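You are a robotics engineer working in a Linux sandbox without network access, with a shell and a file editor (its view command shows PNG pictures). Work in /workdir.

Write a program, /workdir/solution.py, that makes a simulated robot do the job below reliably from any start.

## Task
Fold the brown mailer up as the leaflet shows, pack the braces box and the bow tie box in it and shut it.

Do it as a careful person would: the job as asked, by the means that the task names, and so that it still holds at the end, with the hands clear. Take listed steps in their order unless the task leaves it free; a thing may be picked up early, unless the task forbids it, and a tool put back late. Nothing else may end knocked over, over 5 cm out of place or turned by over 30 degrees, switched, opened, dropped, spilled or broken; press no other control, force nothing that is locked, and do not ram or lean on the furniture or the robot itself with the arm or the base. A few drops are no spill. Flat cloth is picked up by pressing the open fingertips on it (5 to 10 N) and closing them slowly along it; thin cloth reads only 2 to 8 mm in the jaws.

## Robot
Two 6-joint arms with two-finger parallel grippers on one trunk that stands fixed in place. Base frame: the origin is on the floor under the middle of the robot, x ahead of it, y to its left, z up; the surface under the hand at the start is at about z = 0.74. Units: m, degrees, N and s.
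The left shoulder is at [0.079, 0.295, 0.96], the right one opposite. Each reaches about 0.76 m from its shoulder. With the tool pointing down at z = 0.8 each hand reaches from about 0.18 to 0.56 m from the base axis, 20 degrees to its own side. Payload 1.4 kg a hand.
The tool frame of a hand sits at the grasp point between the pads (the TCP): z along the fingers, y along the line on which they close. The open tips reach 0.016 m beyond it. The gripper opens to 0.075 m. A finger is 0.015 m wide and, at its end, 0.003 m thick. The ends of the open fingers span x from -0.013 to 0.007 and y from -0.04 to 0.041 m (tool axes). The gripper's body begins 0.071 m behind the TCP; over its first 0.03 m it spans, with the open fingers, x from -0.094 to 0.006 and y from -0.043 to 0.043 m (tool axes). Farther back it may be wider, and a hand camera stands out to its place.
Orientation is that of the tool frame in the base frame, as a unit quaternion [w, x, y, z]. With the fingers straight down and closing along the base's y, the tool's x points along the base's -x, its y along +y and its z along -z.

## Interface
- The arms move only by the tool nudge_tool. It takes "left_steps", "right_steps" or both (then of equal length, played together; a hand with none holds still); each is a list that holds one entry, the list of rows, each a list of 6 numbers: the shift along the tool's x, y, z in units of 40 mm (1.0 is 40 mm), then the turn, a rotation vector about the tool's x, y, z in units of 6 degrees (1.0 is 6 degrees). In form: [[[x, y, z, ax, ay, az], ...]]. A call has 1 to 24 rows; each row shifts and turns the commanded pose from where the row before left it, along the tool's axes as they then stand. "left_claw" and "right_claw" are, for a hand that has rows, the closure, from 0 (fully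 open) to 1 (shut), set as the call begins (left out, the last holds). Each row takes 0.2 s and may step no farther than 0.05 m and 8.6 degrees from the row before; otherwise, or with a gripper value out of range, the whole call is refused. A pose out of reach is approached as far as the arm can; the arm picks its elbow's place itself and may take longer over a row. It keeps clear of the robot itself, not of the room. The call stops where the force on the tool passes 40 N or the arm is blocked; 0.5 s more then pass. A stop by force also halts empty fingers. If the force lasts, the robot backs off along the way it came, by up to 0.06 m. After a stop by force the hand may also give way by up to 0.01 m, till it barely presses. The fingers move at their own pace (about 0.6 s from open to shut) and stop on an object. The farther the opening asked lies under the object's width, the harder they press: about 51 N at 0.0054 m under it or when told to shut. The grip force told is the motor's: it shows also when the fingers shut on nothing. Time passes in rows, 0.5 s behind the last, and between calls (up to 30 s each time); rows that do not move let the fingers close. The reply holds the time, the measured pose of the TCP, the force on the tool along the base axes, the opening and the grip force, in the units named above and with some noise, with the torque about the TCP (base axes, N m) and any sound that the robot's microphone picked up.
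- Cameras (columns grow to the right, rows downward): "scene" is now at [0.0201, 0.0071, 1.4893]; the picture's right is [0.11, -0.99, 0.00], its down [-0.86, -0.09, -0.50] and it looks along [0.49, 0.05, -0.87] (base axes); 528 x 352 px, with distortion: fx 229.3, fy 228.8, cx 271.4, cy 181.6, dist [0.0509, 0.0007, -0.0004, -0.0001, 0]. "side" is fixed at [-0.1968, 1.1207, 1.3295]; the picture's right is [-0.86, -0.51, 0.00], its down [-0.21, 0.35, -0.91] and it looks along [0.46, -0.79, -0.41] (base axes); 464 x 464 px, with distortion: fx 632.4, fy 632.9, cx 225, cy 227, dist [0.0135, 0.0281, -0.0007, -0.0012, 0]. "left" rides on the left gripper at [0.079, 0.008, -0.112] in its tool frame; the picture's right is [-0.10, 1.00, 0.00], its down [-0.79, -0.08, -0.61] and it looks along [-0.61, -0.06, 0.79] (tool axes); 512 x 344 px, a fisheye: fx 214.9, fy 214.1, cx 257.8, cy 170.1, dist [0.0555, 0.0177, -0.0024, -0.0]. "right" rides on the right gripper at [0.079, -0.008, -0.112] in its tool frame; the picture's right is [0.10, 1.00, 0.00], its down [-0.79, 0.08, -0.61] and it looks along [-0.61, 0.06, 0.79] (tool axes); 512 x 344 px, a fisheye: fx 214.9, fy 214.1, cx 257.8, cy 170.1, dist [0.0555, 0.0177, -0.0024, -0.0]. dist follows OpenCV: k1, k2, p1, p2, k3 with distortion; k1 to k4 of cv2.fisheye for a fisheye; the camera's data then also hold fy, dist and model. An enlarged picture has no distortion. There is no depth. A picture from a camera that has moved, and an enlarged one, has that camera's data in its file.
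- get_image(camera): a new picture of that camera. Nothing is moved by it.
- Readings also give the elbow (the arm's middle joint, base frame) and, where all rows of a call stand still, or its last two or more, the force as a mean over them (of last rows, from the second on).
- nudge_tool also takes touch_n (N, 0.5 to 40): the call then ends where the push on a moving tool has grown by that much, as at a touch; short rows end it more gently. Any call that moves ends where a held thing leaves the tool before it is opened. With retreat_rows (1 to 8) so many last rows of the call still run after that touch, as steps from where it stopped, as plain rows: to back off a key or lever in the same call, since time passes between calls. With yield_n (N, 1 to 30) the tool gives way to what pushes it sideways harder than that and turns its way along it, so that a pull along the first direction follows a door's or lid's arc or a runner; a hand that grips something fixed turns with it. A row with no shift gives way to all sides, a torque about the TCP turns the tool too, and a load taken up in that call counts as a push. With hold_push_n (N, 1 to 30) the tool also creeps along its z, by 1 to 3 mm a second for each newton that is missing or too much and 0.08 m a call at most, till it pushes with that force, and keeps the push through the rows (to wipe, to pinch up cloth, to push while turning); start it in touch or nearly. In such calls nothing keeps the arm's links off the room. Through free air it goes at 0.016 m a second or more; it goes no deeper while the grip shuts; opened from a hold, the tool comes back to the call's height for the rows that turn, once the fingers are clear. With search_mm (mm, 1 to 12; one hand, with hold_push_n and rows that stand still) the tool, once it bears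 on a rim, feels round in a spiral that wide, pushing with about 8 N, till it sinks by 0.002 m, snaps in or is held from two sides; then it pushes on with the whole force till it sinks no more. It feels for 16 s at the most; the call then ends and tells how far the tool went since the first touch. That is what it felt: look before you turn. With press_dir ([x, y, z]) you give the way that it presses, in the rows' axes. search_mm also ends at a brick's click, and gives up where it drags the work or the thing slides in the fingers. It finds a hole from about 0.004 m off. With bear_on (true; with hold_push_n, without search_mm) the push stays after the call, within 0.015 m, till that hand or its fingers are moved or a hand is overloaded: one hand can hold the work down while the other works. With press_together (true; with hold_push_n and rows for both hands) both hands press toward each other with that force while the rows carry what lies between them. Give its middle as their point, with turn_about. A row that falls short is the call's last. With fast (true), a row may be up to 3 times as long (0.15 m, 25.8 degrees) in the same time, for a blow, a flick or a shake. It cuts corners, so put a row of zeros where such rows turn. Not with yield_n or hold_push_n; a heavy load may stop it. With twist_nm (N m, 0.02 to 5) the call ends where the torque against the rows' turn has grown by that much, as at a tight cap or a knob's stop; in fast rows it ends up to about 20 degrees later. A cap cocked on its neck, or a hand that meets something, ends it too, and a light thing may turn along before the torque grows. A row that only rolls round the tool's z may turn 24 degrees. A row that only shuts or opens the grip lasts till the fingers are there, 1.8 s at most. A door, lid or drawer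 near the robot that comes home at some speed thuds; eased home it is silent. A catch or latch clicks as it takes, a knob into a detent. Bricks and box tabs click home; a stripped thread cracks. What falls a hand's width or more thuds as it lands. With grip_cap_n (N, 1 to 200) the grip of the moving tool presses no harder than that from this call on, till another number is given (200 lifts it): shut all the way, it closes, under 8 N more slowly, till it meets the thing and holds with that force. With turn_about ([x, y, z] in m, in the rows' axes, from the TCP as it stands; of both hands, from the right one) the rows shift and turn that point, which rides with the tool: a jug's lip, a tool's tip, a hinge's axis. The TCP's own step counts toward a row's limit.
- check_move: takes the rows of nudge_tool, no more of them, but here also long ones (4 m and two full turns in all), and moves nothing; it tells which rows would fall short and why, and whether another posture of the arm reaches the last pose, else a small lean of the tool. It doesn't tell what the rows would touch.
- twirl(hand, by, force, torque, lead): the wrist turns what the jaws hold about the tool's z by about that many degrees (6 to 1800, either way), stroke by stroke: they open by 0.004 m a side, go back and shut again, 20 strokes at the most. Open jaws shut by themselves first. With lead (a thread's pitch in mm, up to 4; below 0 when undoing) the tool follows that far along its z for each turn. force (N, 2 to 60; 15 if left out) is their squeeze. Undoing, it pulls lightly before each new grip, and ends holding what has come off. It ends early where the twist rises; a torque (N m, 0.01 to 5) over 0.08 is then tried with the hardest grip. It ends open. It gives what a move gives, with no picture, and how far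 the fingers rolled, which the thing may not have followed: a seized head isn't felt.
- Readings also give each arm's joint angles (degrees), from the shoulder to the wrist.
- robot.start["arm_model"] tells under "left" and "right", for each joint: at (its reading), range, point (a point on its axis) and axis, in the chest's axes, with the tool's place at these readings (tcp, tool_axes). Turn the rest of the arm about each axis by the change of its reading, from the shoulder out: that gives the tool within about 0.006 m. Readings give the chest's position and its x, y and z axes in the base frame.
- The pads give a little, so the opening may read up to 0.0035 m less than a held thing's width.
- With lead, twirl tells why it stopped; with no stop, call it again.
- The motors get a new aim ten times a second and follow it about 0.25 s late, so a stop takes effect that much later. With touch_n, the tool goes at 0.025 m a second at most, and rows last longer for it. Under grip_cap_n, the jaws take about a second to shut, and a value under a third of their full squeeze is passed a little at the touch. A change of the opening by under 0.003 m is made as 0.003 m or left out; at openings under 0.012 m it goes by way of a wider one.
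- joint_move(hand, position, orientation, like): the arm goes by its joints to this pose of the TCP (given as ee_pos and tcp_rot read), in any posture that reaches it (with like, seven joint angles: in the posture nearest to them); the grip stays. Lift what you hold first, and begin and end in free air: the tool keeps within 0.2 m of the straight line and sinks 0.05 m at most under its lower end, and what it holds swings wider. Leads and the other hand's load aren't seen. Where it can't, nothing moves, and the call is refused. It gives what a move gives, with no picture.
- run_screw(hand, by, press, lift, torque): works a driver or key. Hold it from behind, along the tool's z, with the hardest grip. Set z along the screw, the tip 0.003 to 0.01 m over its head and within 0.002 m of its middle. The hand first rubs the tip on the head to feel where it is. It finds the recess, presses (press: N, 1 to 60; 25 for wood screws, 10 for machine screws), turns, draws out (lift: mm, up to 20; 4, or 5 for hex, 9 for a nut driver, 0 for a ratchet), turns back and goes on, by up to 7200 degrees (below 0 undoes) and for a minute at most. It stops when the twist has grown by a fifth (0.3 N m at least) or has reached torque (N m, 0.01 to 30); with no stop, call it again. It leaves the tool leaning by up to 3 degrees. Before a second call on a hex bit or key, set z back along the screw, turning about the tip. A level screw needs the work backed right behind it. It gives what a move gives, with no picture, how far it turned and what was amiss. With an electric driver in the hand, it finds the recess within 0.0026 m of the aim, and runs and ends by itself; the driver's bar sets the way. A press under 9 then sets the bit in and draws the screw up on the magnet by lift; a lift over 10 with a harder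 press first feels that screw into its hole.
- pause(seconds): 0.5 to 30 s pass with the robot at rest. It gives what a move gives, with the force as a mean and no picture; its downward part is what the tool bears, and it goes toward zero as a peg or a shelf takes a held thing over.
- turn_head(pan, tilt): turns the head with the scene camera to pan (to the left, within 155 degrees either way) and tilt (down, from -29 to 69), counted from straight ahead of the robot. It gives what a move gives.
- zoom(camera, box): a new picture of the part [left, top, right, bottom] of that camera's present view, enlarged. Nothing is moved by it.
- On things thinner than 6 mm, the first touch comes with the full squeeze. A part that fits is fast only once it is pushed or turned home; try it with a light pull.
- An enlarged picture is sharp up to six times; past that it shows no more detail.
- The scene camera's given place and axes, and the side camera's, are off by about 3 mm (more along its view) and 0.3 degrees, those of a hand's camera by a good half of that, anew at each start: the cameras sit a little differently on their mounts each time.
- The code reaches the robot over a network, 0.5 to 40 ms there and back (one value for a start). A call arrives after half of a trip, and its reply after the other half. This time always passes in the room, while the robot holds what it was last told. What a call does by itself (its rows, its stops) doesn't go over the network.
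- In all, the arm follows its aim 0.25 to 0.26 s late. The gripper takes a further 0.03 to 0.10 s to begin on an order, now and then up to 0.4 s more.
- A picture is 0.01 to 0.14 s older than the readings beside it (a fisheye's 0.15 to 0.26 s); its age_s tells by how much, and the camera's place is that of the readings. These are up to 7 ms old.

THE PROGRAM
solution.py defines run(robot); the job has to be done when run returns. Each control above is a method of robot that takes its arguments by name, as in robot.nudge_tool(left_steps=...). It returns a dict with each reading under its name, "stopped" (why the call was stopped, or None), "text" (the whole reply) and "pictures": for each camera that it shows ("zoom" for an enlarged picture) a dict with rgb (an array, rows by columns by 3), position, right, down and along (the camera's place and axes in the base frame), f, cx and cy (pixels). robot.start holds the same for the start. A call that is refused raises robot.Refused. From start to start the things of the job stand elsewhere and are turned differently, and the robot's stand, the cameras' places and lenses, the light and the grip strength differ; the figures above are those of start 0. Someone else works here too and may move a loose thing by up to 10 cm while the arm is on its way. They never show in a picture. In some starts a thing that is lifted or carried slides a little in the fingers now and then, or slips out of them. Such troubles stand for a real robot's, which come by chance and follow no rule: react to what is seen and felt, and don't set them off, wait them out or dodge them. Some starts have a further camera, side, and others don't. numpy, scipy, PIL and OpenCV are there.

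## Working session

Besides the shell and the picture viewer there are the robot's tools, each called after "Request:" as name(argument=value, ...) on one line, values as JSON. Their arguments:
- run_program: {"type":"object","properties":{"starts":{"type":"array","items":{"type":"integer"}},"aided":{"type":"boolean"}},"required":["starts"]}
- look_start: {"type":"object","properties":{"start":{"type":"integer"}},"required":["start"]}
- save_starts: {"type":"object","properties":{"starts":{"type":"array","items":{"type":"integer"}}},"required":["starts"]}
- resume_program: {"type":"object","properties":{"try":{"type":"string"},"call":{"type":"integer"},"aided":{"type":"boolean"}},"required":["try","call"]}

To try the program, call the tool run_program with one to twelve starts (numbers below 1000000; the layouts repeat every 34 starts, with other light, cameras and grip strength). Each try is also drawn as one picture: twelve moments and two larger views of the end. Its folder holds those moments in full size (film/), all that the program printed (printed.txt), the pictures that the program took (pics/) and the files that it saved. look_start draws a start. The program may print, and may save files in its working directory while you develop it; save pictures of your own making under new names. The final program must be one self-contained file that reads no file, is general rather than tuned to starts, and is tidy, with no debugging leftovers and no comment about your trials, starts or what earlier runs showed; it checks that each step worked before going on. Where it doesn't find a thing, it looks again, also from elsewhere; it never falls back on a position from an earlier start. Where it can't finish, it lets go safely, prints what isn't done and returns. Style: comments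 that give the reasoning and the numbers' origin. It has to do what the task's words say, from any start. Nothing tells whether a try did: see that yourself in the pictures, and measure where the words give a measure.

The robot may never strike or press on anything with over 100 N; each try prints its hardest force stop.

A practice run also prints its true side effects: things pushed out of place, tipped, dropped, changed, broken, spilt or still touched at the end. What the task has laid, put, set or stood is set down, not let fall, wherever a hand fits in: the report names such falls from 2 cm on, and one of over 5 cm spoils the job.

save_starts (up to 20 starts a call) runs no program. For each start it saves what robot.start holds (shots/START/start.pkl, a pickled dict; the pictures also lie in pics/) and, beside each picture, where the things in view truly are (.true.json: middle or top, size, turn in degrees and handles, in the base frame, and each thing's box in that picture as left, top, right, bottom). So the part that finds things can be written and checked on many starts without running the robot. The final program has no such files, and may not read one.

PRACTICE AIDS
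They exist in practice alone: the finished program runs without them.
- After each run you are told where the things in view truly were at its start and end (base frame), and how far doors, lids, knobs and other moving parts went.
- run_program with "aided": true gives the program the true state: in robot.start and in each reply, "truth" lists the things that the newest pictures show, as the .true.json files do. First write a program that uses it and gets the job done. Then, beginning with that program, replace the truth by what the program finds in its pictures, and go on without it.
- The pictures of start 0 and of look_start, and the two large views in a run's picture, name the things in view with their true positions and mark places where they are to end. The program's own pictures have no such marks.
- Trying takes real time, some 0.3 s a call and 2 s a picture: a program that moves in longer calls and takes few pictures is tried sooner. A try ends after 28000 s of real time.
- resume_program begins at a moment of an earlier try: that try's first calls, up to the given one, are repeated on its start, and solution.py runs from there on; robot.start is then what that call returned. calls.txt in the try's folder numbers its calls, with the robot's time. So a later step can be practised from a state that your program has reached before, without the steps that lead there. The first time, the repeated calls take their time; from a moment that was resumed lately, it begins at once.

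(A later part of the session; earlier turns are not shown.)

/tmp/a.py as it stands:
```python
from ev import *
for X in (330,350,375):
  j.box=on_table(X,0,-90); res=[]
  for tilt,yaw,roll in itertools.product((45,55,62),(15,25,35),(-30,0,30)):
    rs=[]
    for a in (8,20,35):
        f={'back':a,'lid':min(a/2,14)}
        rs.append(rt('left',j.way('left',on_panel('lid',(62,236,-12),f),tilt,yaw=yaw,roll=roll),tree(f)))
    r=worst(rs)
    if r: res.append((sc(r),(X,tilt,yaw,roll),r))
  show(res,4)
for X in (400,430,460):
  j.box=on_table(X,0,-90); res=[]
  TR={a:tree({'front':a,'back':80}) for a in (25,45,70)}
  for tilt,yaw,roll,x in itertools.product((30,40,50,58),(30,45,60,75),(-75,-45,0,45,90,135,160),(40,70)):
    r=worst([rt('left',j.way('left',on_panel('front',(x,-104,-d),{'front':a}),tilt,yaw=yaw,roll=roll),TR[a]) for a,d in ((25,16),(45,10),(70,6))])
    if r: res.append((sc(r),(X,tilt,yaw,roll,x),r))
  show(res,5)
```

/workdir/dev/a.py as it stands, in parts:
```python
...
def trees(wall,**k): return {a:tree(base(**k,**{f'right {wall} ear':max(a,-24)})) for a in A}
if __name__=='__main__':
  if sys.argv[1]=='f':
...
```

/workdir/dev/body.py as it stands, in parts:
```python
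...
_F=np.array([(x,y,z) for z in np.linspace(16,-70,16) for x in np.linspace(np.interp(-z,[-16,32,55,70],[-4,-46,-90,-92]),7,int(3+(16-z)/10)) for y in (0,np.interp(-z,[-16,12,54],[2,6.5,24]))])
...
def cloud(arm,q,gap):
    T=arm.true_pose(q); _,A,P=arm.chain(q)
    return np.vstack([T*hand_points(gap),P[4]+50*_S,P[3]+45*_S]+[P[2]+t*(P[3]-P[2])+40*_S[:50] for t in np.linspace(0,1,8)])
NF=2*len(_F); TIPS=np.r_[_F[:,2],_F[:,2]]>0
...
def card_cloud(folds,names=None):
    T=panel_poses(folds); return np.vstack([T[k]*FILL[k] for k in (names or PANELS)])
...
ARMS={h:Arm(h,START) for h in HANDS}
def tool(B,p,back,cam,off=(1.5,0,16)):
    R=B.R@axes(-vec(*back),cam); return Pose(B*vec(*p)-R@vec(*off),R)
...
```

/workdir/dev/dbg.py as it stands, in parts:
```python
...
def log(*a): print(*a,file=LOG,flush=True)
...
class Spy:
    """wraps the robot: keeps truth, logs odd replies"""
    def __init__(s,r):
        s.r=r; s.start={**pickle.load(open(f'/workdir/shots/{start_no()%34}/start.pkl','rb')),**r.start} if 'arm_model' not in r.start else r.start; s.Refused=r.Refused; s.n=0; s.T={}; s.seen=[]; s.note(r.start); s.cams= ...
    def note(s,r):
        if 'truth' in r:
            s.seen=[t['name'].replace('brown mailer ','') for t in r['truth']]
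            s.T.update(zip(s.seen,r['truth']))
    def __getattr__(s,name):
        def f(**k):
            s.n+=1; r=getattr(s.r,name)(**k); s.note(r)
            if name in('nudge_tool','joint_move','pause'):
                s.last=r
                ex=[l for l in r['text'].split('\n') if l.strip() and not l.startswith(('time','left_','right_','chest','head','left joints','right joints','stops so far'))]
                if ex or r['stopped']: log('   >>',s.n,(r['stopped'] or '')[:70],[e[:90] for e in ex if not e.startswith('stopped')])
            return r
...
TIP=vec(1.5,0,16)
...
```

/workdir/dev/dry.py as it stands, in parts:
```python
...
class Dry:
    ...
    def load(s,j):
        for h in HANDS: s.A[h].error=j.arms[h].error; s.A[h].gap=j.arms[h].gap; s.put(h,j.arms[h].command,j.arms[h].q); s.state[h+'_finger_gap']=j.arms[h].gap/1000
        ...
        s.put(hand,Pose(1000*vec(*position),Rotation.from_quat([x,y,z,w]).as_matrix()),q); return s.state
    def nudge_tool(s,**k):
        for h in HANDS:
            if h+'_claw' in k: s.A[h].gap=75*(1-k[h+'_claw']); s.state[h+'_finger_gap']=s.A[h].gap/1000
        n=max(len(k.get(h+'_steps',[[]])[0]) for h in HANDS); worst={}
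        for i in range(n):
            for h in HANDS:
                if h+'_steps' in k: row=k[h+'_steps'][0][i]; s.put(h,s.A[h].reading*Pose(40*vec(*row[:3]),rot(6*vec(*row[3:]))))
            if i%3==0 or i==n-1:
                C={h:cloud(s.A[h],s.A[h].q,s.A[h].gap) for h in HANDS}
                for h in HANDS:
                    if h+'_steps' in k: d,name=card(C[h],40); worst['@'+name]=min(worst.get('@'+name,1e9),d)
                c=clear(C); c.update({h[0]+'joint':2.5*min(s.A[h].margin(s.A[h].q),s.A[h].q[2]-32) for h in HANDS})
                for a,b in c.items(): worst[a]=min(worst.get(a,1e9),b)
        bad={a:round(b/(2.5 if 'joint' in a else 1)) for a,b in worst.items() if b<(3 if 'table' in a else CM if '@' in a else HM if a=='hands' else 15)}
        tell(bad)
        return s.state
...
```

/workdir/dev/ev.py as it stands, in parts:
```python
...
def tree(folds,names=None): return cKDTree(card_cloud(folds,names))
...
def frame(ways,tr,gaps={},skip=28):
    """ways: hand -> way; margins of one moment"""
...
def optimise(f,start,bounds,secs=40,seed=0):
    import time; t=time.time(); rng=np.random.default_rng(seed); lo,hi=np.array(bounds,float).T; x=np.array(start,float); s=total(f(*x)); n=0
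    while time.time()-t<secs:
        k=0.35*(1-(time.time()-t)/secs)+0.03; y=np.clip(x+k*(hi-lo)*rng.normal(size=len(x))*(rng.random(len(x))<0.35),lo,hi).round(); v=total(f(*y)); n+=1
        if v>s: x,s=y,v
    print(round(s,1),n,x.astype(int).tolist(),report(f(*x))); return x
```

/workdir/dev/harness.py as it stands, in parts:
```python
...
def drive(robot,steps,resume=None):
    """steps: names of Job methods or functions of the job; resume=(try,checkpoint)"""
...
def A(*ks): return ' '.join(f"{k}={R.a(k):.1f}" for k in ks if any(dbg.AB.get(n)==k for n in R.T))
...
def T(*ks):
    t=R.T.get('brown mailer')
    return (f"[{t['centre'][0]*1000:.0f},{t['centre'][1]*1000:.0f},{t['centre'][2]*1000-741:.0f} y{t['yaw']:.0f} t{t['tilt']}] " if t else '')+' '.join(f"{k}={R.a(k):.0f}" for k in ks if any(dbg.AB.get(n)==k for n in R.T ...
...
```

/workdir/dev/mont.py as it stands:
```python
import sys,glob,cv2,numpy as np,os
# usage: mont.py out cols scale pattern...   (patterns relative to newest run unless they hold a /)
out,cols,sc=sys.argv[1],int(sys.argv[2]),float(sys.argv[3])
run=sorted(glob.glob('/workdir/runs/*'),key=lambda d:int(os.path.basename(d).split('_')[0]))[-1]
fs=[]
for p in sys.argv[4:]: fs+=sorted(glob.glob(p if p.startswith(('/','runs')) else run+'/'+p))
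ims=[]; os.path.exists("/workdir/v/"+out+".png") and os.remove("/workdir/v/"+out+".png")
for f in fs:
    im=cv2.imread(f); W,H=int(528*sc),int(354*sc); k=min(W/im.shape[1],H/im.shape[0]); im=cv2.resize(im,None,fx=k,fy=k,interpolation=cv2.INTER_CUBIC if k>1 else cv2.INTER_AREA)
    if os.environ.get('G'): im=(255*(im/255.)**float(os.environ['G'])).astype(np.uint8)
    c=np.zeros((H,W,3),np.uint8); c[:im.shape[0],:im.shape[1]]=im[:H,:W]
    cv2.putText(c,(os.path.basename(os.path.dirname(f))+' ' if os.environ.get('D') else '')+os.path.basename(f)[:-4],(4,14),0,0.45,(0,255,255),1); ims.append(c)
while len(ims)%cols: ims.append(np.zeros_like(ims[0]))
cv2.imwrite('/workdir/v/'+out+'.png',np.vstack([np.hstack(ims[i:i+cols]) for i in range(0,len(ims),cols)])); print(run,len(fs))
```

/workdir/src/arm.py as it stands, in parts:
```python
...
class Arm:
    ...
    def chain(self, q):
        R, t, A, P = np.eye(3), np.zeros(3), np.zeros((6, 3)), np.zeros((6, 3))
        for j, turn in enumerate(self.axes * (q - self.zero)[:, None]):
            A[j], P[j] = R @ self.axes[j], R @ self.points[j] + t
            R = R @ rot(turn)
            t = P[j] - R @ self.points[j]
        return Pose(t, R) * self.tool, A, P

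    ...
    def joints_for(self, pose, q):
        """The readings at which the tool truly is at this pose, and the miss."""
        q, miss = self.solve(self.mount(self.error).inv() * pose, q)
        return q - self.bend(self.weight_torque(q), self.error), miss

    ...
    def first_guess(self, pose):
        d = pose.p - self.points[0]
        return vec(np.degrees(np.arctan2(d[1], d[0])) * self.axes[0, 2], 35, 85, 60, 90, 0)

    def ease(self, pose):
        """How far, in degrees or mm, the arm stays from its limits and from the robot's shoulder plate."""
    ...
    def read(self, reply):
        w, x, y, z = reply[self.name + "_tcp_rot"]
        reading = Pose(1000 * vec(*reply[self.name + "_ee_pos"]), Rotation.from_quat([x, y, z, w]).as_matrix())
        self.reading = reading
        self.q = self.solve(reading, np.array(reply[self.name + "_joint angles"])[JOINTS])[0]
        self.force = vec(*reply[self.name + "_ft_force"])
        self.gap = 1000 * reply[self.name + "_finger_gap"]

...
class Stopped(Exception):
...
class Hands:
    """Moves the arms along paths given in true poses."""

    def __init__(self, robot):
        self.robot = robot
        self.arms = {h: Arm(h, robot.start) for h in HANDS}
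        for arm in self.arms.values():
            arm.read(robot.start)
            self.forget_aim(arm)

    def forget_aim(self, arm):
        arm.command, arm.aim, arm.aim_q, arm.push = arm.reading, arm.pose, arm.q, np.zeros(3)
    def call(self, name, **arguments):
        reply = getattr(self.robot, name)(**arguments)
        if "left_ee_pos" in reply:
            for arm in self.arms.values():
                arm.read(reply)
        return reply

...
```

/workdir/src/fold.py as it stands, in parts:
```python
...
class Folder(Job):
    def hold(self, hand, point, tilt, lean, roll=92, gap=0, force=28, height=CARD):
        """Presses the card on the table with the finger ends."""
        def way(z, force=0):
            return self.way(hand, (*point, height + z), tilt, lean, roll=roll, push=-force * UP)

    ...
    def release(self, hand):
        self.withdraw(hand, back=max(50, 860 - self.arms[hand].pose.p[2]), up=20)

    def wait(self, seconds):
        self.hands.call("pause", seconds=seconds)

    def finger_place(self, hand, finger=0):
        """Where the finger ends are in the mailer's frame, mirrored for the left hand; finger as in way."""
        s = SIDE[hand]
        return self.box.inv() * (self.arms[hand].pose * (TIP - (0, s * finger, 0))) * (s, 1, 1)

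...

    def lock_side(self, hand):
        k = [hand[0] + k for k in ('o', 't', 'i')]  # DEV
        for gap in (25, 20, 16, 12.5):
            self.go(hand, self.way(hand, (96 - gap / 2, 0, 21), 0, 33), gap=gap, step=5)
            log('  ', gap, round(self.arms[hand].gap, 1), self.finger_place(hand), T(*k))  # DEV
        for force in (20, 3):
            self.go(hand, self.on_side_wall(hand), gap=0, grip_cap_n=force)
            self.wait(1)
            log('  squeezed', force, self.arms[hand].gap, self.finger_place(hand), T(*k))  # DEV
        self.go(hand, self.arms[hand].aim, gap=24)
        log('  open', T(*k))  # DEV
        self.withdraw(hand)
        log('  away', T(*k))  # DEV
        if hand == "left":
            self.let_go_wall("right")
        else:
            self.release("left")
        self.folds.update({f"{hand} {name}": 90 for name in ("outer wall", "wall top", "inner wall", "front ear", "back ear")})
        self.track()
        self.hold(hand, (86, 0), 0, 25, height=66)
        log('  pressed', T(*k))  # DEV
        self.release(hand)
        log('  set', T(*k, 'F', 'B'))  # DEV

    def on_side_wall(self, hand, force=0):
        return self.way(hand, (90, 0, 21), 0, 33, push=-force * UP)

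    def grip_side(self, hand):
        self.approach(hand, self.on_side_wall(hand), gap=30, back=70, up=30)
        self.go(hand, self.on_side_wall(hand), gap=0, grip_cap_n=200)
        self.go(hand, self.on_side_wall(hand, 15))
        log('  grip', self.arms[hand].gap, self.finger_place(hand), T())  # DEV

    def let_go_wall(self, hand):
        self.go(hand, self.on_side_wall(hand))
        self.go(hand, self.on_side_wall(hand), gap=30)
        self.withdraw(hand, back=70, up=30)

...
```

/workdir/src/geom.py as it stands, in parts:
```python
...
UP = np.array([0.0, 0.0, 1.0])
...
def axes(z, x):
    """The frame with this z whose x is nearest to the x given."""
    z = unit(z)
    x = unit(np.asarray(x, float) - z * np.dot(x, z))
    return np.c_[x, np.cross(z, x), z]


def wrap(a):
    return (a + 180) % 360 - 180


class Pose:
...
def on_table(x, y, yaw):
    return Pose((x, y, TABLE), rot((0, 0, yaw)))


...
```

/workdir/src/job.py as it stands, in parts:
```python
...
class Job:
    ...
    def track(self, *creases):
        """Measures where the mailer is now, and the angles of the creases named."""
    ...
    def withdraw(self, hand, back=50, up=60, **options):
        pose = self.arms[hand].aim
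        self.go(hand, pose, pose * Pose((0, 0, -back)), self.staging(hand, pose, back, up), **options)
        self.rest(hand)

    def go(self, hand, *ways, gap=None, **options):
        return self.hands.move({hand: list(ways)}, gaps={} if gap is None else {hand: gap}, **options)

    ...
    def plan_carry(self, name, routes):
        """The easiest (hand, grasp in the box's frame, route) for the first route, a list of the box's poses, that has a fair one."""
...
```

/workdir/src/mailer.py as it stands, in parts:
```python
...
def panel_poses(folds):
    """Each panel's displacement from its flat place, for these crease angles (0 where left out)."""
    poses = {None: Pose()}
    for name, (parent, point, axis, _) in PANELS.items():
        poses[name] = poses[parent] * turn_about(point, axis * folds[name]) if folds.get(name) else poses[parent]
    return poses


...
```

```bash
cd /workdir; cat > solution.py <<'E'
import sys; sys.path.insert(0,'/workdir/dev')
from harness import *
def lock(j,hand):
    k=[hand[0]+k for k in 'oti']
    def L(*a): log(*a,round(j.arms[hand].gap,1),round(R.last[hand+'_finger_force'],1),j.finger_place(hand),A(*k),round(sum(map(R.a,k)),1))
    for gap in (25,20,16,12.5):
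        j.go(hand,j.way(hand,(96-max(gap,10)/2,0,26),0,33),gap=gap,step=5); L(gap)
    for cap in (7,10):
        j.go(hand,j.way(hand,(91,0,26),0,33),gap=0,grip_cap_n=cap); j.wait(1); L('cap',cap)
        for z in (22,18,14,10):
            j.go(hand,j.way(hand,(91,0,z),0,33),step=2); L(z)
        j.go(hand,j.arms[hand].aim,gap=13); L('open')
        j.go(hand,j.way(hand,(90,0,26),0,33),step=5); L('up')
    j.go(hand,j.arms[hand].aim,gap=25); j.wait(1); L('open')
def run(robot): drive(robot,[(lock,'right')],('061_start33','roll_side_right'))
E
```

```text
(no output)
```

Request:
resume_program(try="061_start33", call=281, aided=true)

```text
start 33: the program ran to its end; ended at 517 s after 24 calls; force stops 0; side effects: wj mailer is still touched; picture: runs/065_start33/film.png
truly, at the start (base frame, m): brown mailer middle [0.35, -0.066, 0.741], turned -94.0 degrees; braces box middle [0.349, -0.449, 0.749], turned 81.0 degrees; brown mailer inside top [0.354, -0.066, 0.743], turned -94.0 degrees; bow tie box middle [0.418, 0.261, 0.749], turned -157.0 degrees; brown mailer right inner wall middle [0.336, -0.256, 0.741], turned to 0.0 degrees (shut 90.0, open 0.0); brown mailer left wall top middle [0.362, 0.092, 0.741], turned to 0.0 degrees (shut 90.0, open 0.0); brown mailer left outer wall middle [0.359, 0.058, 0.741], turned to -0.0 degrees (shut 90.0, open 0.0); brown mailer left front ear middle [0.273, 0.055, 0.741], turned to -0.0 degrees (shut 90.0, open 0.0); brown mailer right wall top middle [0.338, -0.223, 0.741], turned to 0.0 degrees (shut 90.0, open 0.0); brown mailer left inner wall middle [0.364, 0.125, 0.741], turned to 0.0 degrees (shut 90.0, open 0.0); brown mailer right outer wall middle [0.341, -0.189, 0.741],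 turned to -0.0 degrees (shut 90.0, open 0.0); brown mailer right back ear middle [0.427, -0.187, 0.741], turned to 0.0 degrees (shut 90.0, open 0.0); brown mailer left back ear middle [0.444, 0.042, 0.741], turned to 0.0 degrees (shut 90.0, open 0.0); brown mailer right front ear middle [0.256, -0.174, 0.741], turned to -0.0 degrees (shut 90.0, open 0.0); brown mailer front wall middle [0.263, -0.059, 0.741], turned to -0.0 degrees (shut 90.0, open 0.0); brown mailer back wall middle [0.437, -0.072, 0.741], turned to -0.0 degrees (shut 90.0, open 0.0)
truly, at the end (base frame, m): brown mailer middle [0.377, 0.009, 0.741], turned -90.0 degrees; braces box middle [0.349, -0.449, 0.749], turned 81.0 degrees; brown mailer inside top [0.381, 0.009, 0.743], turned -90.0 degrees; bow tie box middle [0.419, 0.371, 0.749], turned -179.0 degrees; brown mailer right front ear middle [0.343, -0.081, 0.772], turned to 89.5 degrees (shut 90.0, open 0.0); brown mailer right inner wall middle [0.376, -0.077, 0.774], turned to 98.4 degrees (shut 90.0, open 0.0); brown mailer right outer wall middle [0.376, -0.084, 0.772], turned to 89.6 degrees (shut 90.0, open 0.0); brown mailer right wall top middle [0.376, -0.081, 0.803], turned to 80.8 degrees (shut 90.0, open 0.0); brown mailer right back ear middle [0.408, -0.081, 0.772], turned to 89.5 degrees (shut 90.0, open 0.0); brown mailer back wall middle [0.434, 0.009, 0.772], turned to 87.9 degrees (shut 90.0, open 0.0); brown mailer left back ear middle [0.41, 0.102, 0.772], turned to 83.2 degrees (shut 90.0, open 0.0); brown mailer left front ear middle [0.345, 0.101, 0.772], turned to 86.7 degrees (shut 90.0, open 0.0); brown mailer front wall middle [0.319, 0.01, 0.772], turned to 87.9 degrees (shut 90.0, open 0.0); brown mailer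 left outer wall middle [0.377, 0.133, 0.742], turned to 0.2 degrees (shut 90.0, open 0.0); brown mailer right lid wing middle [0.436, -0.096, 0.858], turned to 0.2 degrees (shut 90.0, open 0.0); brown mailer lid middle [0.437, 0.009, 0.857], turned to 0.7 degrees (shut 90.0, open 0.0)
truly, parts that move: brown mailer right inner wall turns from 90 (shut) to 0 (open) degrees: 0 at the start, 0 to 111.2 on the way, 98.4 at the end; brown mailer left wall top turns from 90 (shut) to 0 (open) degrees: 0 at the start, -0.2 to 0 on the way, -0.2 at the end; brown mailer left outer wall turns from 90 (shut) to 0 (open) degrees: -0 at the start, -0 to 0.5 on the way, 0.2 at the end; brown mailer left front ear turns from 90 (shut) to 0 (open) degrees: -0 at the start, -0 to 87 on the way, 86.7 at the end; brown mailer right wall top turns from 90 (shut) to 0 (open) degrees: 0 at the start, 0 to 98.8 on the way, 80.8 at the end; brown mailer left inner wall turns from 90 (shut) to 0 (open) degrees: 0 at the start, 0 to 0 on the way, 0 at the end; brown mailer right outer wall turns from 90 (shut) to 0 (open) degrees: -0 at the start, -0 to 90.2 on the way, 89.6 at the end; brown mailer right back ear turns from 90 (shut) to 0 (open) degrees: 0 at the start, 0 to 89.7 on the way, 89.5 at the end
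```

```bash
cd /workdir; dev/L
```

```text
25 23.5 2.1 [82.4  2.3 26.7] ro=90.1 rt=98.6 ri=60.2 248.9
   >> 283 stopped in row 1 (right hand): the held thing left the tool; the comma []
20 19.0 13.1 [82.8  2.9 27.4] ro=88.9 rt=87.8 ri=76.9 253.6
16 16.9 7.5 [84.1  3.2 27.8] ro=89.1 rt=80.9 ri=86.8 256.8
   >> 286 stopped in row 1 (right hand): the held thing left the tool; the comma []
12.5 12.9 0.3 [89.1  0.7 26.6] ro=89.7 rt=69.7 ri=107.2 266.6
cap 7 10.8 4.9 [90.   0.9 26.6] ro=89.7 rt=69.6 ri=107.6 266.9
22 10.9 5.0 [90.   1.  24.7] ro=89.8 rt=69.6 ri=107.6 267.0
18 10.9 5.4 [90.   1.6 21.8] ro=89.8 rt=69.7 ri=107.6 267.1
14 10.9 5.9 [90.   2.8 18.5] ro=89.8 rt=69.6 ri=107.9 267.3
10 11.1 6.9 [90.1  3.8 14.2] ro=89.8 rt=69.6 ri=108.0 267.4
open 13.9 0.1 [89.4  4.2 15.3] ro=89.8 rt=69.6 ri=108.3 267.7
up 13.9 0.1 [91.4 -0.3 24.4] ro=89.8 rt=69.6 ri=108.3 267.7
cap 10 9.0 11.5 [91.8  0.  25.3] ro=90.0 rt=68.8 ri=111.2 270.0
22 9.0 11.8 [91.8 -0.2 23.8] ro=90.0 rt=69.2 ri=110.9 270.1
18 9.2 12.3 [90.6  3.1 22.5] ro=89.9 rt=76.0 ri=104.3 270.2
   >> 300  ['heard: click, click']
14 9.2 12.3 [89.6  6.5 20.5] ro=90.0 rt=80.4 ri=100.0 270.4
10 9.2 12.3 [89.3  7.5 17.4] ro=89.9 rt=80.6 ri=99.8 270.3
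open 13.2 0.1 [88.8  8.9 18.4] ro=89.6 rt=80.6 ri=98.7 268.9
up 13.2 0.1 [91.  -0.6 23.3] ro=89.6 rt=80.8 ri=98.4 268.8
open 25.2 0.1 [90.6 -0.6 24.5] ro=89.6 rt=80.8 ri=98.4 268.8
== lock_right call 305 t 517
```

```bash
cd /workdir; python3 - <<'E'
p='src/arm.py'; s=open(p).read()
s=s.replace('''        if "left_ee_pos" in reply:
''','''        self.clicks += len(re.findall(r"\\bclick\\b", "".join(re.findall("heard:.*", reply["text"]))))
        if "left_ee_pos" in reply:
''').replace('''    """Moves the arms along paths given in true poses."""
''','''    """Moves the arms along paths given in true poses."""
    clicks = 0
''')
open(p,'w').write(s)
p='src/fold.py'; s=open(p).read()
a=s.index('    def lock_side('); b=s.index('    def grip_side(')
s=s[:a]+'''    def lock_side(self, hand):
        k = [hand[0] + k for k in ('o', 't', 'i')]  # DEV
        clicks = self.hands.clicks
        for gap in (25, 20, 16):
            self.go(hand, self.way(hand, (96 - gap / 2, 0, 26), 0, 33), gap=gap, step=5)
        for force in (13, 18, 10, 25):
            self.go(hand, self.on_side_wall(hand, 28), gap=12.5, step=5)
            self.go(hand, self.on_side_wall(hand, 28), gap=0, grip_cap_n=force)
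            self.wait(1)
            log('  squeezed', force, self.arms[hand].gap, self.finger_place(hand), A(*k))  # DEV
            self.go(hand, self.on_side_wall(hand, 12, force / 2), step=2)
            log('  dragged', self.arms[hand].gap, self.finger_place(hand), A(*k))  # DEV
            self.go(hand, self.arms[hand].aim, gap=14)
            if self.hands.clicks > clicks:
                break
        else:
            raise Stopped(f"the {hand} wall's tabs did not click home")
        self.let_go_wall(hand)
        log('  away', T(*k))  # DEV
        self.folds.update({f"{hand} {name}": 90 for name in ("outer wall", "wall top", "inner wall", "front ear", "back ear")})
        self.hold(hand, (84, 0), 0, 25, height=66, force=20)
        log('  pressed', T(), A(*k))  # DEV
        self.release(hand)
        if hand == "left":
            self.let_go_wall("right")
        else:
            self.release("left")
        self.track()
        log('  set', A(*k), T('F', 'B'))  # DEV

    def on_side_wall(self, hand, height=21, force=0):
        return self.way(hand, (90.5, 0, height), 0, 33, push=-force * UP)

'''+s[b:]
s=s.replace('self.on_side_wall(hand, 15))','self.on_side_wall(hand, force=15))')
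open(p,'w').write(s)
E
cat > solution.py <<'E'
import sys; sys.path.insert(0,'/workdir/dev')
from harness import *
def run(robot): drive(robot,[('lock_side','right'),('raise_side','left'),('roll_side','left'),('lock_side','left'),('pack','braces box',3),('pack','bow tie box',21)],('061_start33','roll_side_right'))
E
sed -i 's/    def nudge_tool(s,\*\*k):/    def nudge_tool(s,**k):\n        s.state["text"]="heard: click" if k.get("grip_cap_n")==13 else ""/' dev/dry.py; CM=4 python3 dev/dry.py 33
```

```text
lock_side:246 {'@right front ear/finger': 3, 'ltable': -24}
lock_side:248 {'ltable': -24}
lock_side:249 {'@right front ear/finger': 4, 'ltable': -24}
lock_side:252 {'@right front ear/finger': 2, 'ltable': -24}
lock_side:254 {'@right front ear/finger': 4, 'ltable': -24}
lock_side:259/let_go_wall:282 {'ltable': -24}
lock_side:259/let_go_wall:283 {'ltable': -24}
lock_side:259/let_go_wall:284/withdraw:141 {'ltable': -24, 'rplat': 10}
lock_side:262/hold:14/approach:137 {'hands': 17, 'ltable': -24}
lock_side:262/hold:15 {'hands': 17, 'ltable': -24}
lock_side:264/release:19/withdraw:141 {'hands': 17, 'ltable': -24}
raise_side:210/grip_side:277 {'@right front ear/finger': 1}
raise_side:210/grip_side:278 {'@right front ear/finger': 1}
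raise_side:211/pinch_side:55/scoop_side:46 {'@left wing/finger': 3}
roll_side:234 {'@left inner wall/finger': 4}
lock_side:246 {'@left front ear/finger': 3}
lock_side:249 {'@left front ear/finger': 4}
lock_side:252 {'@left front ear/finger': 2}
lock_side:254 {'@left front ear/finger': 4}
lock_side:259/let_go_wall:284/withdraw:141 {'lplat': 12}
lock_side:262/hold:14/approach:136 {'JUMP hands': 4}
lock_side:262/hold:14/approach:137 {'hands': 3}
lock_side:262/hold:15 {'hands': 2}
lock_side:264/release:19/withdraw:141 {'hands': 2}
lock_side:264/release:19/withdraw:142/rest:23 {'JUMP hands': 2}
lock_side:266/let_go_wall:282 {'@right front ear/finger': 1}
lock_side:266/let_go_wall:284/withdraw:141 {'rplat': 10}
pack:292 {'@tuck/wrist': 2}
pack:295 {'@tuck/wrist': 2}
pack:296 {'@tuck/wrist': 3}
dry ok
```

```bash
cd /workdir; python3 - <<'E'
p='src/fold.py'; s=open(p).read()
a=s.index('        self.hold(hand, (84, 0), 0, 25, height=66'); b=s.index('    def on_side_wall(')
s=s[:a]+'''        if hand == "left":
            self.let_go_wall("right")
        else:
            self.release("left")
        self.track()
        log('  set', A(*k), T('F', 'B'))  # DEV

'''+s[b:]
s=s.replace('gap=30, back=70, up=30)','gap=30, back=45, up=50)').replace('self.withdraw(hand, back=70, up=30)','self.withdraw(hand, back=45, up=50)')
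open(p,'w').write(s)
E
cat > solution.py <<'E'
import sys; sys.path.insert(0,'/workdir/dev')
from harness import *
def press(j,hand):
    k=[hand[0]+k for k in 'oti']
    j.hold(hand,(84,0),0,25,height=64,force=18); j.wait(3); log(A(*k),T()); j.release(hand); log(A(*k),T()); j.track()
def run(robot): drive(robot,[('lock_side','right'),('raise_side','left'),('roll_side','left'),('lock_side','left'),(press,'left'),('pack','braces box',3),('pack','bow tie box',21)],('061_start33','roll_side_right'))
E
CM=0 python3 dev/dry.py 33 | grep -v ltable
```

```text
dry ok
```

Request:
resume_program(try="061_start33", call=281, aided=true)

```text
start 33: the program ran to its end; ended at 662 s after 102 calls; force stops 0; side effects: none; picture: runs/066_start33/film.png
truly, at the start (base frame, m): brown mailer middle [0.35, -0.066, 0.741], turned -94.0 degrees; braces box middle [0.349, -0.449, 0.749], turned 81.0 degrees; brown mailer inside top [0.354, -0.066, 0.743], turned -94.0 degrees; bow tie box middle [0.418, 0.261, 0.749], turned -157.0 degrees; brown mailer right inner wall middle [0.336, -0.256, 0.741], turned to 0.0 degrees (shut 90.0, open 0.0); brown mailer left wall top middle [0.362, 0.092, 0.741], turned to 0.0 degrees (shut 90.0, open 0.0); brown mailer left outer wall middle [0.359, 0.058, 0.741], turned to -0.0 degrees (shut 90.0, open 0.0); brown mailer left front ear middle [0.273, 0.055, 0.741], turned to -0.0 degrees (shut 90.0, open 0.0); brown mailer right wall top middle [0.338, -0.223, 0.741], turned to 0.0 degrees (shut 90.0, open 0.0); brown mailer left inner wall middle [0.364, 0.125, 0.741], turned to 0.0 degrees (shut 90.0, open 0.0); brown mailer right outer wall middle [0.341, -0.189, 0.741], turned to -0.0 degrees (shut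 90.0, open 0.0); brown mailer right back ear middle [0.427, -0.187, 0.741], turned to 0.0 degrees (shut 90.0, open 0.0); brown mailer left back ear middle [0.444, 0.042, 0.741], turned to 0.0 degrees (shut 90.0, open 0.0); brown mailer right front ear middle [0.256, -0.174, 0.741], turned to -0.0 degrees (shut 90.0, open 0.0); brown mailer front wall middle [0.263, -0.059, 0.741], turned to -0.0 degrees (shut 90.0, open 0.0); brown mailer back wall middle [0.437, -0.072, 0.741], turned to -0.0 degrees (shut 90.0, open 0.0)
truly, at the end (base frame, m): brown mailer middle [0.417, 0.012, 0.741], turned -95.0 degrees; braces box middle [0.411, 0.012, 0.752], turned 88.0 degrees; brown mailer inside top [0.421, 0.011, 0.743], turned -95.0 degrees; bow tie box middle [0.425, -0.004, 0.77], turned 98.0 degrees; brown mailer right lid wing middle [0.467, -0.097, 0.858], turned to 0.2 degrees (shut 90.0, open 0.0); brown mailer left lid wing middle [0.486, 0.111, 0.858], turned to 0.1 degrees (shut 90.0, open 0.0); brown mailer left wall top middle [0.425, 0.102, 0.802], turned to 93.8 degrees (shut 90.0, open 0.0); brown mailer right wall top middle [0.409, -0.078, 0.803], turned to 82.9 degrees (shut 90.0, open 0.0); brown mailer left outer wall middle [0.425, 0.105, 0.772], turned to 89.6 degrees (shut 90.0, open 0.0); brown mailer left inner wall middle [0.425, 0.098, 0.772], turned to 85.5 degrees (shut 90.0, open 0.0); brown mailer right outer wall middle [0.409, -0.081, 0.772], turned to 89.6 degrees (shut 90.0, open 0.0)
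truly, parts that move: brown mailer right inner wall turns from 90 (shut) to 0 (open) degrees: 0 at the start, 0 to 109.6 on the way, 96.3 at the end; brown mailer left wall top turns from 90 (shut) to 0 (open) degrees: 0 at the start, -0.2 to 98.8 on the way, 93.8 at the end; brown mailer left outer wall turns from 90 (shut) to 0 (open) degrees: -0 at the start, -0.1 to 90.4 on the way, 89.6 at the end; brown mailer left front ear turns from 90 (shut) to 0 (open) degrees: -0 at the start, -0 to 90 on the way, 89.5 at the end; brown mailer right wall top turns from 90 (shut) to 0 (open) degrees: 0 at the start, 0 to 98.8 on the way, 82.9 at the end; brown mailer left inner wall turns from 90 (shut) to 0 (open) degrees: 0 at the start, -0.1 to 99.2 on the way, 85.5 at the end; brown mailer right outer wall turns from 90 (shut) to 0 (open) degrees: -0 at the start, -0 to 90.3 on the way, 89.6 at the end; brown mailer right back ear turns from 90 (shut) to 0 (open) degrees: 0 at the start, 0 to 89.8 on the way, 89.5 at the end
```

```bash
cd /workdir; dev/L
```

```text
   >> 283 stopped in row 1 (right hand): the held thing left the tool; the comma []
   >> 285 stopped in row 1 (right hand): the held thing left the tool; the comma []
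  squeezed 13 8.8 [91.1  0.6 27.6] ro=89.9 rt=70.5 ri=109.6
   >> 290  ['heard: click, click']
  dragged 9.1 [91.7  2.2 17.8] ro=90.3 rt=80.8 ri=99.6
  away [373,7,0 y-90 t0] ro=90 rt=82 ri=97
  track [395.5  -1.  -92.8] [387,2,0 y-93 t0] 
  set ro=89.6 rt=82.0 ri=97.2 [387,2,0 y-93 t0] F=88 B=88
== lock_side_right call 298 t 512
  grip 8.5 [92.7 -2.8 18.8] [387,1,1 y-92 t0] 
  lifted [216.7   0.   -1.8] [387,1,1 y-92 t0] ro=90 rt=83 ri=98 lo=6 lt=5 li=5
  lifted [216.8   0.   -1.8] [387,0,1 y-92 t0] ro=90 rt=83 ri=98 lo=6 lt=5 li=5
  pinched 2.1 [387,1,1 y-92 t0] ro=90 rt=83 ri=98 lo=9 lt=13 li=13
  raised [387,1,2 y-92 t1] lo=77 lt=8 li=7 lfe=88 lbe=88 F=88 B=88
  let go [387,1,1 y-92 t0] lo=40 lt=1 li=1 lfe=87 lbe=84 F=88 B=88
== raise_side_left call 318 t 554
  rolled [387,1,0 y-92 t0] lo=90 lt=98 li=56 lfe=90 lbe=90 F=88 B=88
== roll_side_left call 326 t 567
   >> 328 stopped in row 1 (left hand): the held thing left the tool; the comman []
   >> 330 stopped in row 1 (left hand): the held thing left the tool; the comman []
   >> 331  ['heard: click, click']
  squeezed 13 9.0 [89.2  0.1 27.4] lo=89.7 lt=81.2 li=99.2
  dragged 9.2 [89.7  1.8 17.8] lo=90.3 lt=81.7 li=98.7
  away [388,0,1 y-92 t0] lo=90 lt=83 li=96
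  track [421.3   7.3 -95.9] [416,11,0 y-94 t0] 
  set lo=89.6 lt=83.3 li=96.0 [416,11,0 y-94 t0] F=89 B=89
== lock_side_left call 345 t 591
  hold [84.7 -4.5 57.8] [-1.3 -1.7 17.9]
lo=89.6 lt=94.8 li=85.5 [416,11,1 y-94 t0] 
lo=89.6 lt=93.8 li=85.5 [416,12,0 y-95 t0] 
  track [421.7   7.8 -95.7] [416,12,0 y-95 t0] 
== press_left call 352 t 604
  goods braces box 0.83 [ 351.3 -451.8  740. ] 80
  gap 51.7
  down right 51.7 [416,12,0 y-95 t0]  [0.418, 0.01, 0.753] 3
  packed [416,12,0 y-95 t0]  [0.418, 0.01, 0.752] 0 85.0
== pack_bracesbox_3 call 368 t 633
  goods bow tie box 0.61 [425.9 370.4 740. ] 0
  gap 53.900000000000006
   >> 378  ['the left forearm leant on something, up to 13 N']
  down left 53.8 [417,12,8 y-95 t8]  [0.442, -0.008, 0.786] 10
   >> 380  ['the left forearm leant on something, up to 12 N']
  packed [417,12,0 y-95 t0]  [0.425, -0.004, 0.77] 0 98.0
== pack_bowtiebox_21 call 383 t 662
```

```bash
cd /workdir; sed -n '/^ *37[6-9]/p;/^ *29[3-7]/p' runs/066_start33/calls.txt | cut -c1-260; G=0.7 python3 dev/mont.py m 2 1.2 's_pack*.png'
```

```text
293 503.4 s nudge_tool
294 505.1 s nudge_tool
295 506.7 s joint_move
296 510.5 s nudge_tool
297 511.9 s joint_move
376 647.1 s nudge_tool
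377 649.7 s nudge_tool
378 653.0 s nudge_tool
379 653.0 s zoom
/workdir/runs/066_start33 2
```

View /workdir/v/m.png

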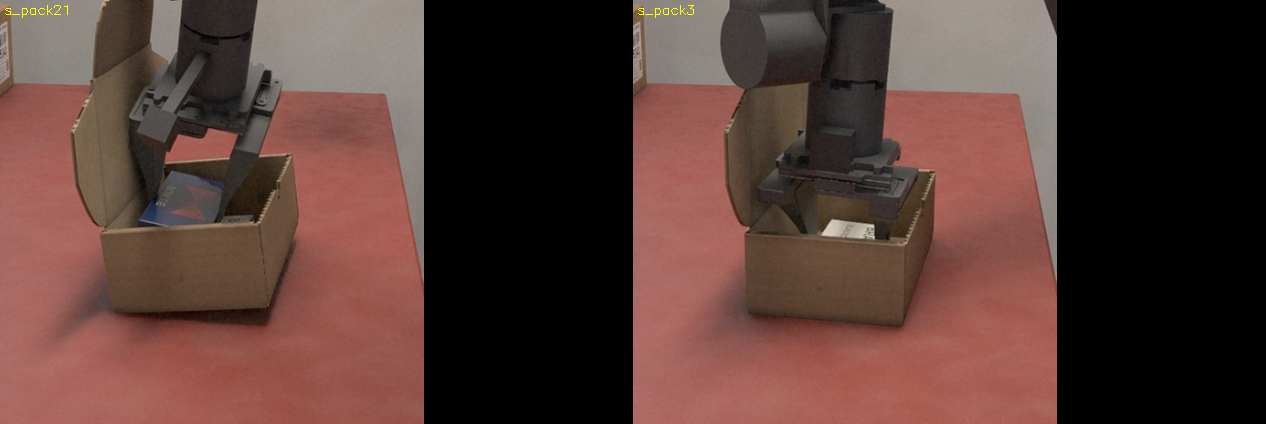

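```bash
cd /workdir; cat > dev/d.py <<'E'
from ev import *
import pickle
n,j=pickle.load(open('/workdir/runs/066_start33/ck_pack_bracesbox_3.pkl','rb'))
a=j.arms['left']; print(a.points.round(),a.axes.round(2),a.tool.p,a.tool.R.round(2),a.zero)
stops=[(-230,-40,16),(-230,-40,82),(0,-40,82),(0,3,82),(0,3,31),(0,3,22)]
h,g,r=j.plan_carry('bow tie box',[[j.box*Pose(s,rot((4,0,0))) for s in stops]])
print(h,(j.box.inv()*r[-1]*g).R.round(2))
for hand in HANDS:
  a=j.arms[hand]
  for flip in (0,180):
    for lean in (-38,-28,-15,0,15,28,38):
        R=rot(flip*UP)@rot((0,-lean,0))@DOWN; P=j.box*Pose((0,3,22),rot((4,0,0)))*Pose(5*UP-R@TIP,R)
        q,m=a.joints_for(P,a.first_guess(P)); _,A,Q=a.chain(q)
        print(hand,flip,lean,q.round(),round(a.ease(P)),(j.box.inv()*Q[2:]).round().astype(int).tolist())
E
cd dev; python3 d.py
```

```text
[[  60.  300.  919.]
 [  76.  288.  960.]
 [ 160.  230. 1203.]
 [ 366.   86. 1193.]
 [ 399.   63. 1119.]
 [ 367.   86. 1084.]] [[ 0.    0.   -1.  ]
 [ 0.57  0.82  0.  ]
 [ 0.57  0.82  0.  ]
 [ 0.57  0.82  0.  ]
 [ 0.82 -0.57 -0.  ]
 [-0.   -0.01  1.  ]] [323.   87.1 952.7] [[-1.    0.    0.  ]
 [ 0.    1.    0.01]
 [-0.    0.01 -1.  ]] [34.91 22.7  83.39 73.95 90.35 34.63]
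left [[-0.97  0.    0.26]
 [ 0.02  1.    0.07]
 [-0.26  0.07 -0.96]]
left 0 -38 [ 51.  80.  35.  89. 115. -41.] -101 [[-56, -191, 264], [119, -17, 214], [123, -13, 131], [78, -37, 118]]
left 0 -28 [ 49.  78.  35.  88. 109. -46.] -100 [[-63, -188, 277], [109, -7, 238], [116, 1, 155], [74, -27, 138]]
left 0 -15 [ 47.  77.  30.  84. 101. -51.] -2 [[-73, -179, 279], [92, 11, 266], [108, 30, 186], [74, 0, 159]]
left 0 0 [ 43.  58.  63.  59.  89. -57.] 29 [[-107, -193, 358], [38, -1, 283], [61, 30, 209], [37, -2, 174]]
left 0 15 [ 38.  49.  80.  43.  77. -61.] 45 [[-138, -205, 394], [-17, -11, 287], [10, 31, 219], [-2, -3, 180]]
left 0 28 [ 33.  44.  91.  31.  64. -63.] 55 [[-161, -210, 411], [-61, -19, 279], [-35, 31, 217], [-36, -3, 176]]
left 0 38 [ 30.  42.  98.  22.  55. -64.] 53 [[-175, -209, 416], [-93, -24, 266], [-68, 32, 208], [-61, -3, 169]]
left 180 -38 [ 20.  48. 104.  17.  52. 105.] 13 [[-201, -181, 398], [-158, -16, 212], [-145, 36, 148], [-132, -1, 113]]
left 180 -28 [ 23.  45. 101.  25.  62. 106.] 12 [[-192, -192, 406], [-136, -14, 237], [-121, 35, 171], [-115, -2, 133]]
left 180 -15 [ 28.  44.  95.  35.  75. 109.] 9 [[-178, -200, 409], [-101, -10, 263], [-84, 34, 193], [-88, -3, 155]]
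left 180 0 [ 33.  47.  85.  49.  89. 114.] 4 [[-156, -201, 400], [-53, -3, 282], [-35, 32, 208], [-53, -4, 173]]
left 180 15 [ 39.  54.  69.  65. 102. 121.] -3 [[-127, -192, 374], [1, 7, 288], [16, 30, 209], [-14, -3, 181]]
left 180 28 [ 43.  66.  48.  85. 111. 124.] -106 [[-98, -180, 327], [51, 18, 281], [59, 29, 198], [20, -2, 180]]
left 180 38 [ 45.  95.  -7. 101. 118. 124.] -139 [[-74, -172, 197], [81, 15, 267], [99, 36, 188], [58, 12, 163]]
right 0 -38 [ 26.  42. 116.  -4.  60. 127.] -9 [[238, -163, 416], [160, -38, 211], [124, 19, 161], [121, -10, 116]]
right 0 -28 [ 29.  40. 111.   9.  69. 127.] -9 [[234, -174, 422], [135, -34, 238], [99, 17, 182], [104, -11, 137]]
right 0 -15 [ 33.  40. 102.  25.  81. 128.] -110 [[222, -181, 421], [97, -28, 265], [62, 15, 202], [77, -13, 159]]
right 0 0 [ 38.  45.  87.  45.  93. 128.] -110 [[198, -180, 405], [44, -20, 285], [14, 11, 214], [41, -14, 176]]
right 0 15 [ 43.  56.  66.  67. 103. 128.] -110 [[164, -171, 368], [-15, -11, 291], [-36, 8, 212], [2, -15, 184]]
right 0 28 [ 46.  73.  33.  94. 110. 128.] -110 [[129, -159, 295], [-68, -2, 283], [-77, 5, 200], [-32, -16, 183]]
right 0 38 [ 49.  81.  21.  97. 118. 128.] -111 [[114, -167, 263], [-92, -21, 273], [-103, -13, 191], [-55, -27, 174]]
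right 180 -38 [ 52.  80.  35.  86. 113. -27.] -98 [[106, -180, 266], [-104, -48, 218], [-113, -42, 135], [-65, -56, 119]]
right 180 -28 [ 51.  77.  35.  85. 108. -31.] -97 [[111, -176, 278], [-97, -39, 240], [-110, -31, 158], [-64, -48, 138]]
right 180 -15 [ 49.  74.  35.  80. 102. -35.] -97 [[119, -170, 291], [-86, -25, 267], [-108, -9, 188], [-67, -29, 160]]
right 180 0 [ 46.  62.  56.  60.  93. -39.] 24 [[145, -173, 345], [-47, -20, 287], [-81, 7, 215], [-50, -15, 178]]
right 180 15 [ 42.  48.  80.  37.  83. -43.] 48 [[181, -183, 395], [12, -30, 289], [-30, 8, 227], [-11, -15, 184]]
right 180 28 [ 38.  41.  96.  20.  73. -44.] 64 [[207, -189, 418], [61, -37, 280], [15, 10, 227], [24, -14, 181]]
right 180 38 [ 35.  38. 105.   7.  64. -44.] 62 [[222, -190, 427], [95, -43, 265], [49, 10, 220], [50, -14, 173]]
```

View /workdir/start0/pics/000_side.png

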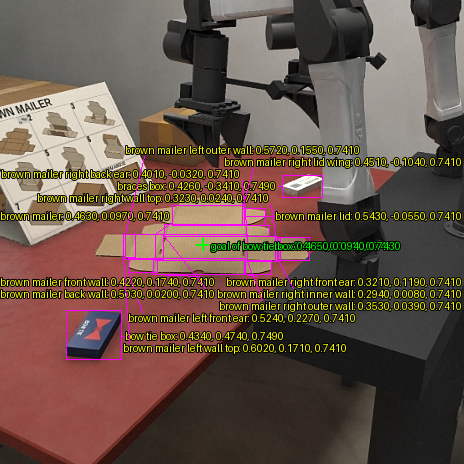

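```bash
cd /workdir; python3 - <<'E'
p='dev/dbg.py'; s=open(p).read()
s=s.replace("""            s.n+=1; r=getattr(s.r,name)(**k); s.note(r)
""","""            b=s.T.get('brown mailer'); s.n+=1; r=getattr(s.r,name)(**k); s.note(r); c=s.T.get('brown mailer')
            if b and c and s.watch:
                d=1000*(np.array(c['centre'])-b['centre'])
                if np.linalg.norm(d)>4 or abs(wrap(c['yaw']-b['yaw']))>2:
                    import inspect; log('   ~~',s.n,name,d.round(),c['yaw']-b['yaw'],'/'.join(f'{f.function}:{f.lineno}' for f in inspect.stack()[::-1] if f.filename.endswith(('job.py','fold.py','pack.py')) and f.function!='go'))
""").replace('''    """wraps the robot: keeps truth, logs odd replies"""
''','''    """wraps the robot: keeps truth, logs odd replies"""
    watch=True
''').replace("if ex or r['stopped']: log(","if 'held thing' in (r['stopped'] or '') and len(ex)<2: return r\n                if ex or r['stopped']: log(")
open(p,'w').write(s)
E
cat > dev/e.py <<'E'
from a import *
S={f'{h} {n}':90 for h in HANDS for n in ("outer wall","wall top","inner wall","front ear","back ear")}; S.update(front=90,back=89)
def st(**k): return {**S,**{a.replace('_',' '):b for a,b in k.items()}}
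def grip(hand,y=-12,lean=33): return j.way(hand,(90.5,y,21),0,lean)
def tuck(lid,t,x,r,al,cam,back=0):
    fr=j.box*panel_poses(st(lid=lid,tuck=t))['tuck']; z=-vec(cos(al),sin(al),0)
    R=fr.R@axes(z,cam*vec(sin(al),-cos(al),0)); return Pose(fr*(x,227.2+r,1.5)-R@(TIP+(0,0,back)),R)
j.box=on_table(378,0,-90)
if __name__=='__main__':
  if sys.argv[1]=='t':
    LE=int(sys.argv[2]); NT=[p for p in PANELS if p!='tuck']
    K=[(0,0),(LE/2,40),(LE,90),(LE,148),(LE/2,85)]; TT={k:tree(st(lid=k[0],tuck=k[1]),NT) for k in K}
    for cam in (1,-1):
        def f(x,r,al):
            fr=[frame({'left':grip('left'),'right':tuck(*k,x,r,al,cam)},{'left':None,'right':TT[k]},skip=12) for k in K]
            return fr+[frame({'right':tuck(*k,x,r,al,cam,55)},TT[k],{'right':30}) for k in (K[0],K[-1])]
        optimise(f,(50,25,45),[(20,58),(18,30),(15,80)],25)
E
cd dev; python3 e.py t -60 & python3 e.py t -40 > /tmp/o; wait; cat /tmp/o
```

```text
-2.7 1038 [23, 18, 15] {'rj': [19, 20, 23, 0, 29, 14, 21], 'rcard': [17, 17, 17, 1, 17, 40, 35]}
0.5 1071 [57, 27, 27] {'rj': [8, 11, 14, 6, 18, 24, 25], 'rcard': [16, 15, 7, 1, 8, 40, 40]}
-62.8 850 [20, 18, 15] {'rj': [19, 23, 28, -31, 22, 14, 23], 'rcard': [17, 17, 17, 0, 17, 40, 35]}
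-11.3 995 [58, 20, 15] {'rj': [-1, 5, 14, -2, 18, 12, 12], 'rcard': [1, 2, 3, 1, 3, 40, 20]}
```

```bash
cd /workdir/dev; cat > f.py <<'E'
from e import *
a=ARMS['right']
def hit(P,folds,names,gap=0,skip=12):
    q,m=a.joints_for(P,a.first_guess(P)); c=cloud(a,q,gap); k=np.ones(len(c),bool); k[:NF]=np.r_[_F[:,2],_F[:,2]]<16-skip
    d={n:cKDTree(card_cloud(folds,[n])).query(j.box.inv()*c[k]) [0] for n in names}; n=min(d,key=lambda n:d[n].min()); i=d[n].argmin()
    return q.round().astype(int).tolist(),round(m),n,round(d[n][i]),(P.inv()*c[k][i]).round().astype(int).tolist()
from body import _F
for cam in (1,-1):
  for al in (30,50,70):
    for k in ((0,0),(-60,148),(-60,135),(-75,145)):
        print(cam,al,k,hit(tuck(*k,50,28,al,cam),st(lid=k[0],tuck=k[1]),['lid','right wing','right wall top','back']))
E
python3 f.py
```

```text
1 30 (0, 0) ([17, 23, 95, 35, 33, -59], 0, 'lid', 32, [7, 0, -1])
1 30 (-60, 148) ([20, 54, 134, -96, 50, -88], 0, 'right wing', 4, [6, 43, -71])
1 30 (-60, 135) ([20, 43, 135, -78, 49, -82], 0, 'right wing', 18, [6, 43, -71])
1 30 (-75, 145) ([19, 46, 131, -74, 48, -81], 0, 'right wing', 6, [6, 43, -71])
1 50 (0, 0) ([24, 28, 78, 55, 53, -60], 0, 'lid', 38, [7, 0, -1])
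1 50 (-60, 148) ([31, 53, 137, -98, 81, -88], 0, 'right wing', 13, [6, 43, -71])
1 50 (-60, 135) ([31, 38, 138, -75, 80, -81], 0, 'lid', 23, [7, 5, -1])
1 50 (-75, 145) ([29, 41, 134, -70, 78, -79], 0, 'right wing', 18, [6, 43, -71])
1 70 (0, 0) ([31, 39, 57, 74, 72, -57], 0, 'lid', 42, [7, 0, -1])
1 70 (-60, 148) ([42, 53, 131, -91, 112, -87], 0, 'right wall top', 16, [6, 43, -71])
1 70 (-60, 135) ([41, 38, 132, -65, 109, -78], 0, 'lid', 27, [7, 5, -1])
1 70 (-75, 145) ([39, 40, 129, -59, 107, -76], 0, 'lid', 21, [7, 5, -1])
-1 30 (0, 0) ([10, 29, 105, 29, 31, 110], 0, 'lid', 17, [-24, 0, -7])
-1 30 (-60, 148) ([10, 58, 117, -83, 40, 91], 0, 'right wing', 1, [-34, -9, -18])
-1 30 (-60, 135) ([10, 52, 118, -68, 40, 95], 0, 'right wing', 2, [-39, -12, -24])
-1 30 (-75, 145) ([10, 56, 113, -63, 39, 96], 0, 'right wing', 0, [-33, -19, -41])
-1 50 (0, 0) ([14, 27, 93, 49, 51, 109], 0, 'lid', 28, [-19, 0, -1])
-1 50 (-60, 148) ([16, 54, 130, -93, 66, 91], 0, 'right wing', 4, [-54, -21, -47])
-1 50 (-60, 135) ([16, 44, 132, -73, 66, 95], 0, 'right wing', 9, [-64, -19, -41])
-1 50 (-75, 145) ([16, 47, 127, -67, 65, 96], 0, 'right wing', 4, [-64, -19, -41])
-1 70 (0, 0) ([21, 30, 78, 65, 70, 112], 0, 'lid', 37, [-19, 0, -1])
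-1 70 (-60, 148) ([27, 53, 137, -97, 97, 92], 0, 'right wall top', 16, [-12, -43, -71])
-1 70 (-60, 135) ([26, 39, 138, -72, 95, 97], 0, 'lid', 23, [-19, -5, -1])
-1 70 (-75, 145) ([25, 41, 134, -66, 93, 99], 0, 'lid', 18, [-19, -5, -1])
```

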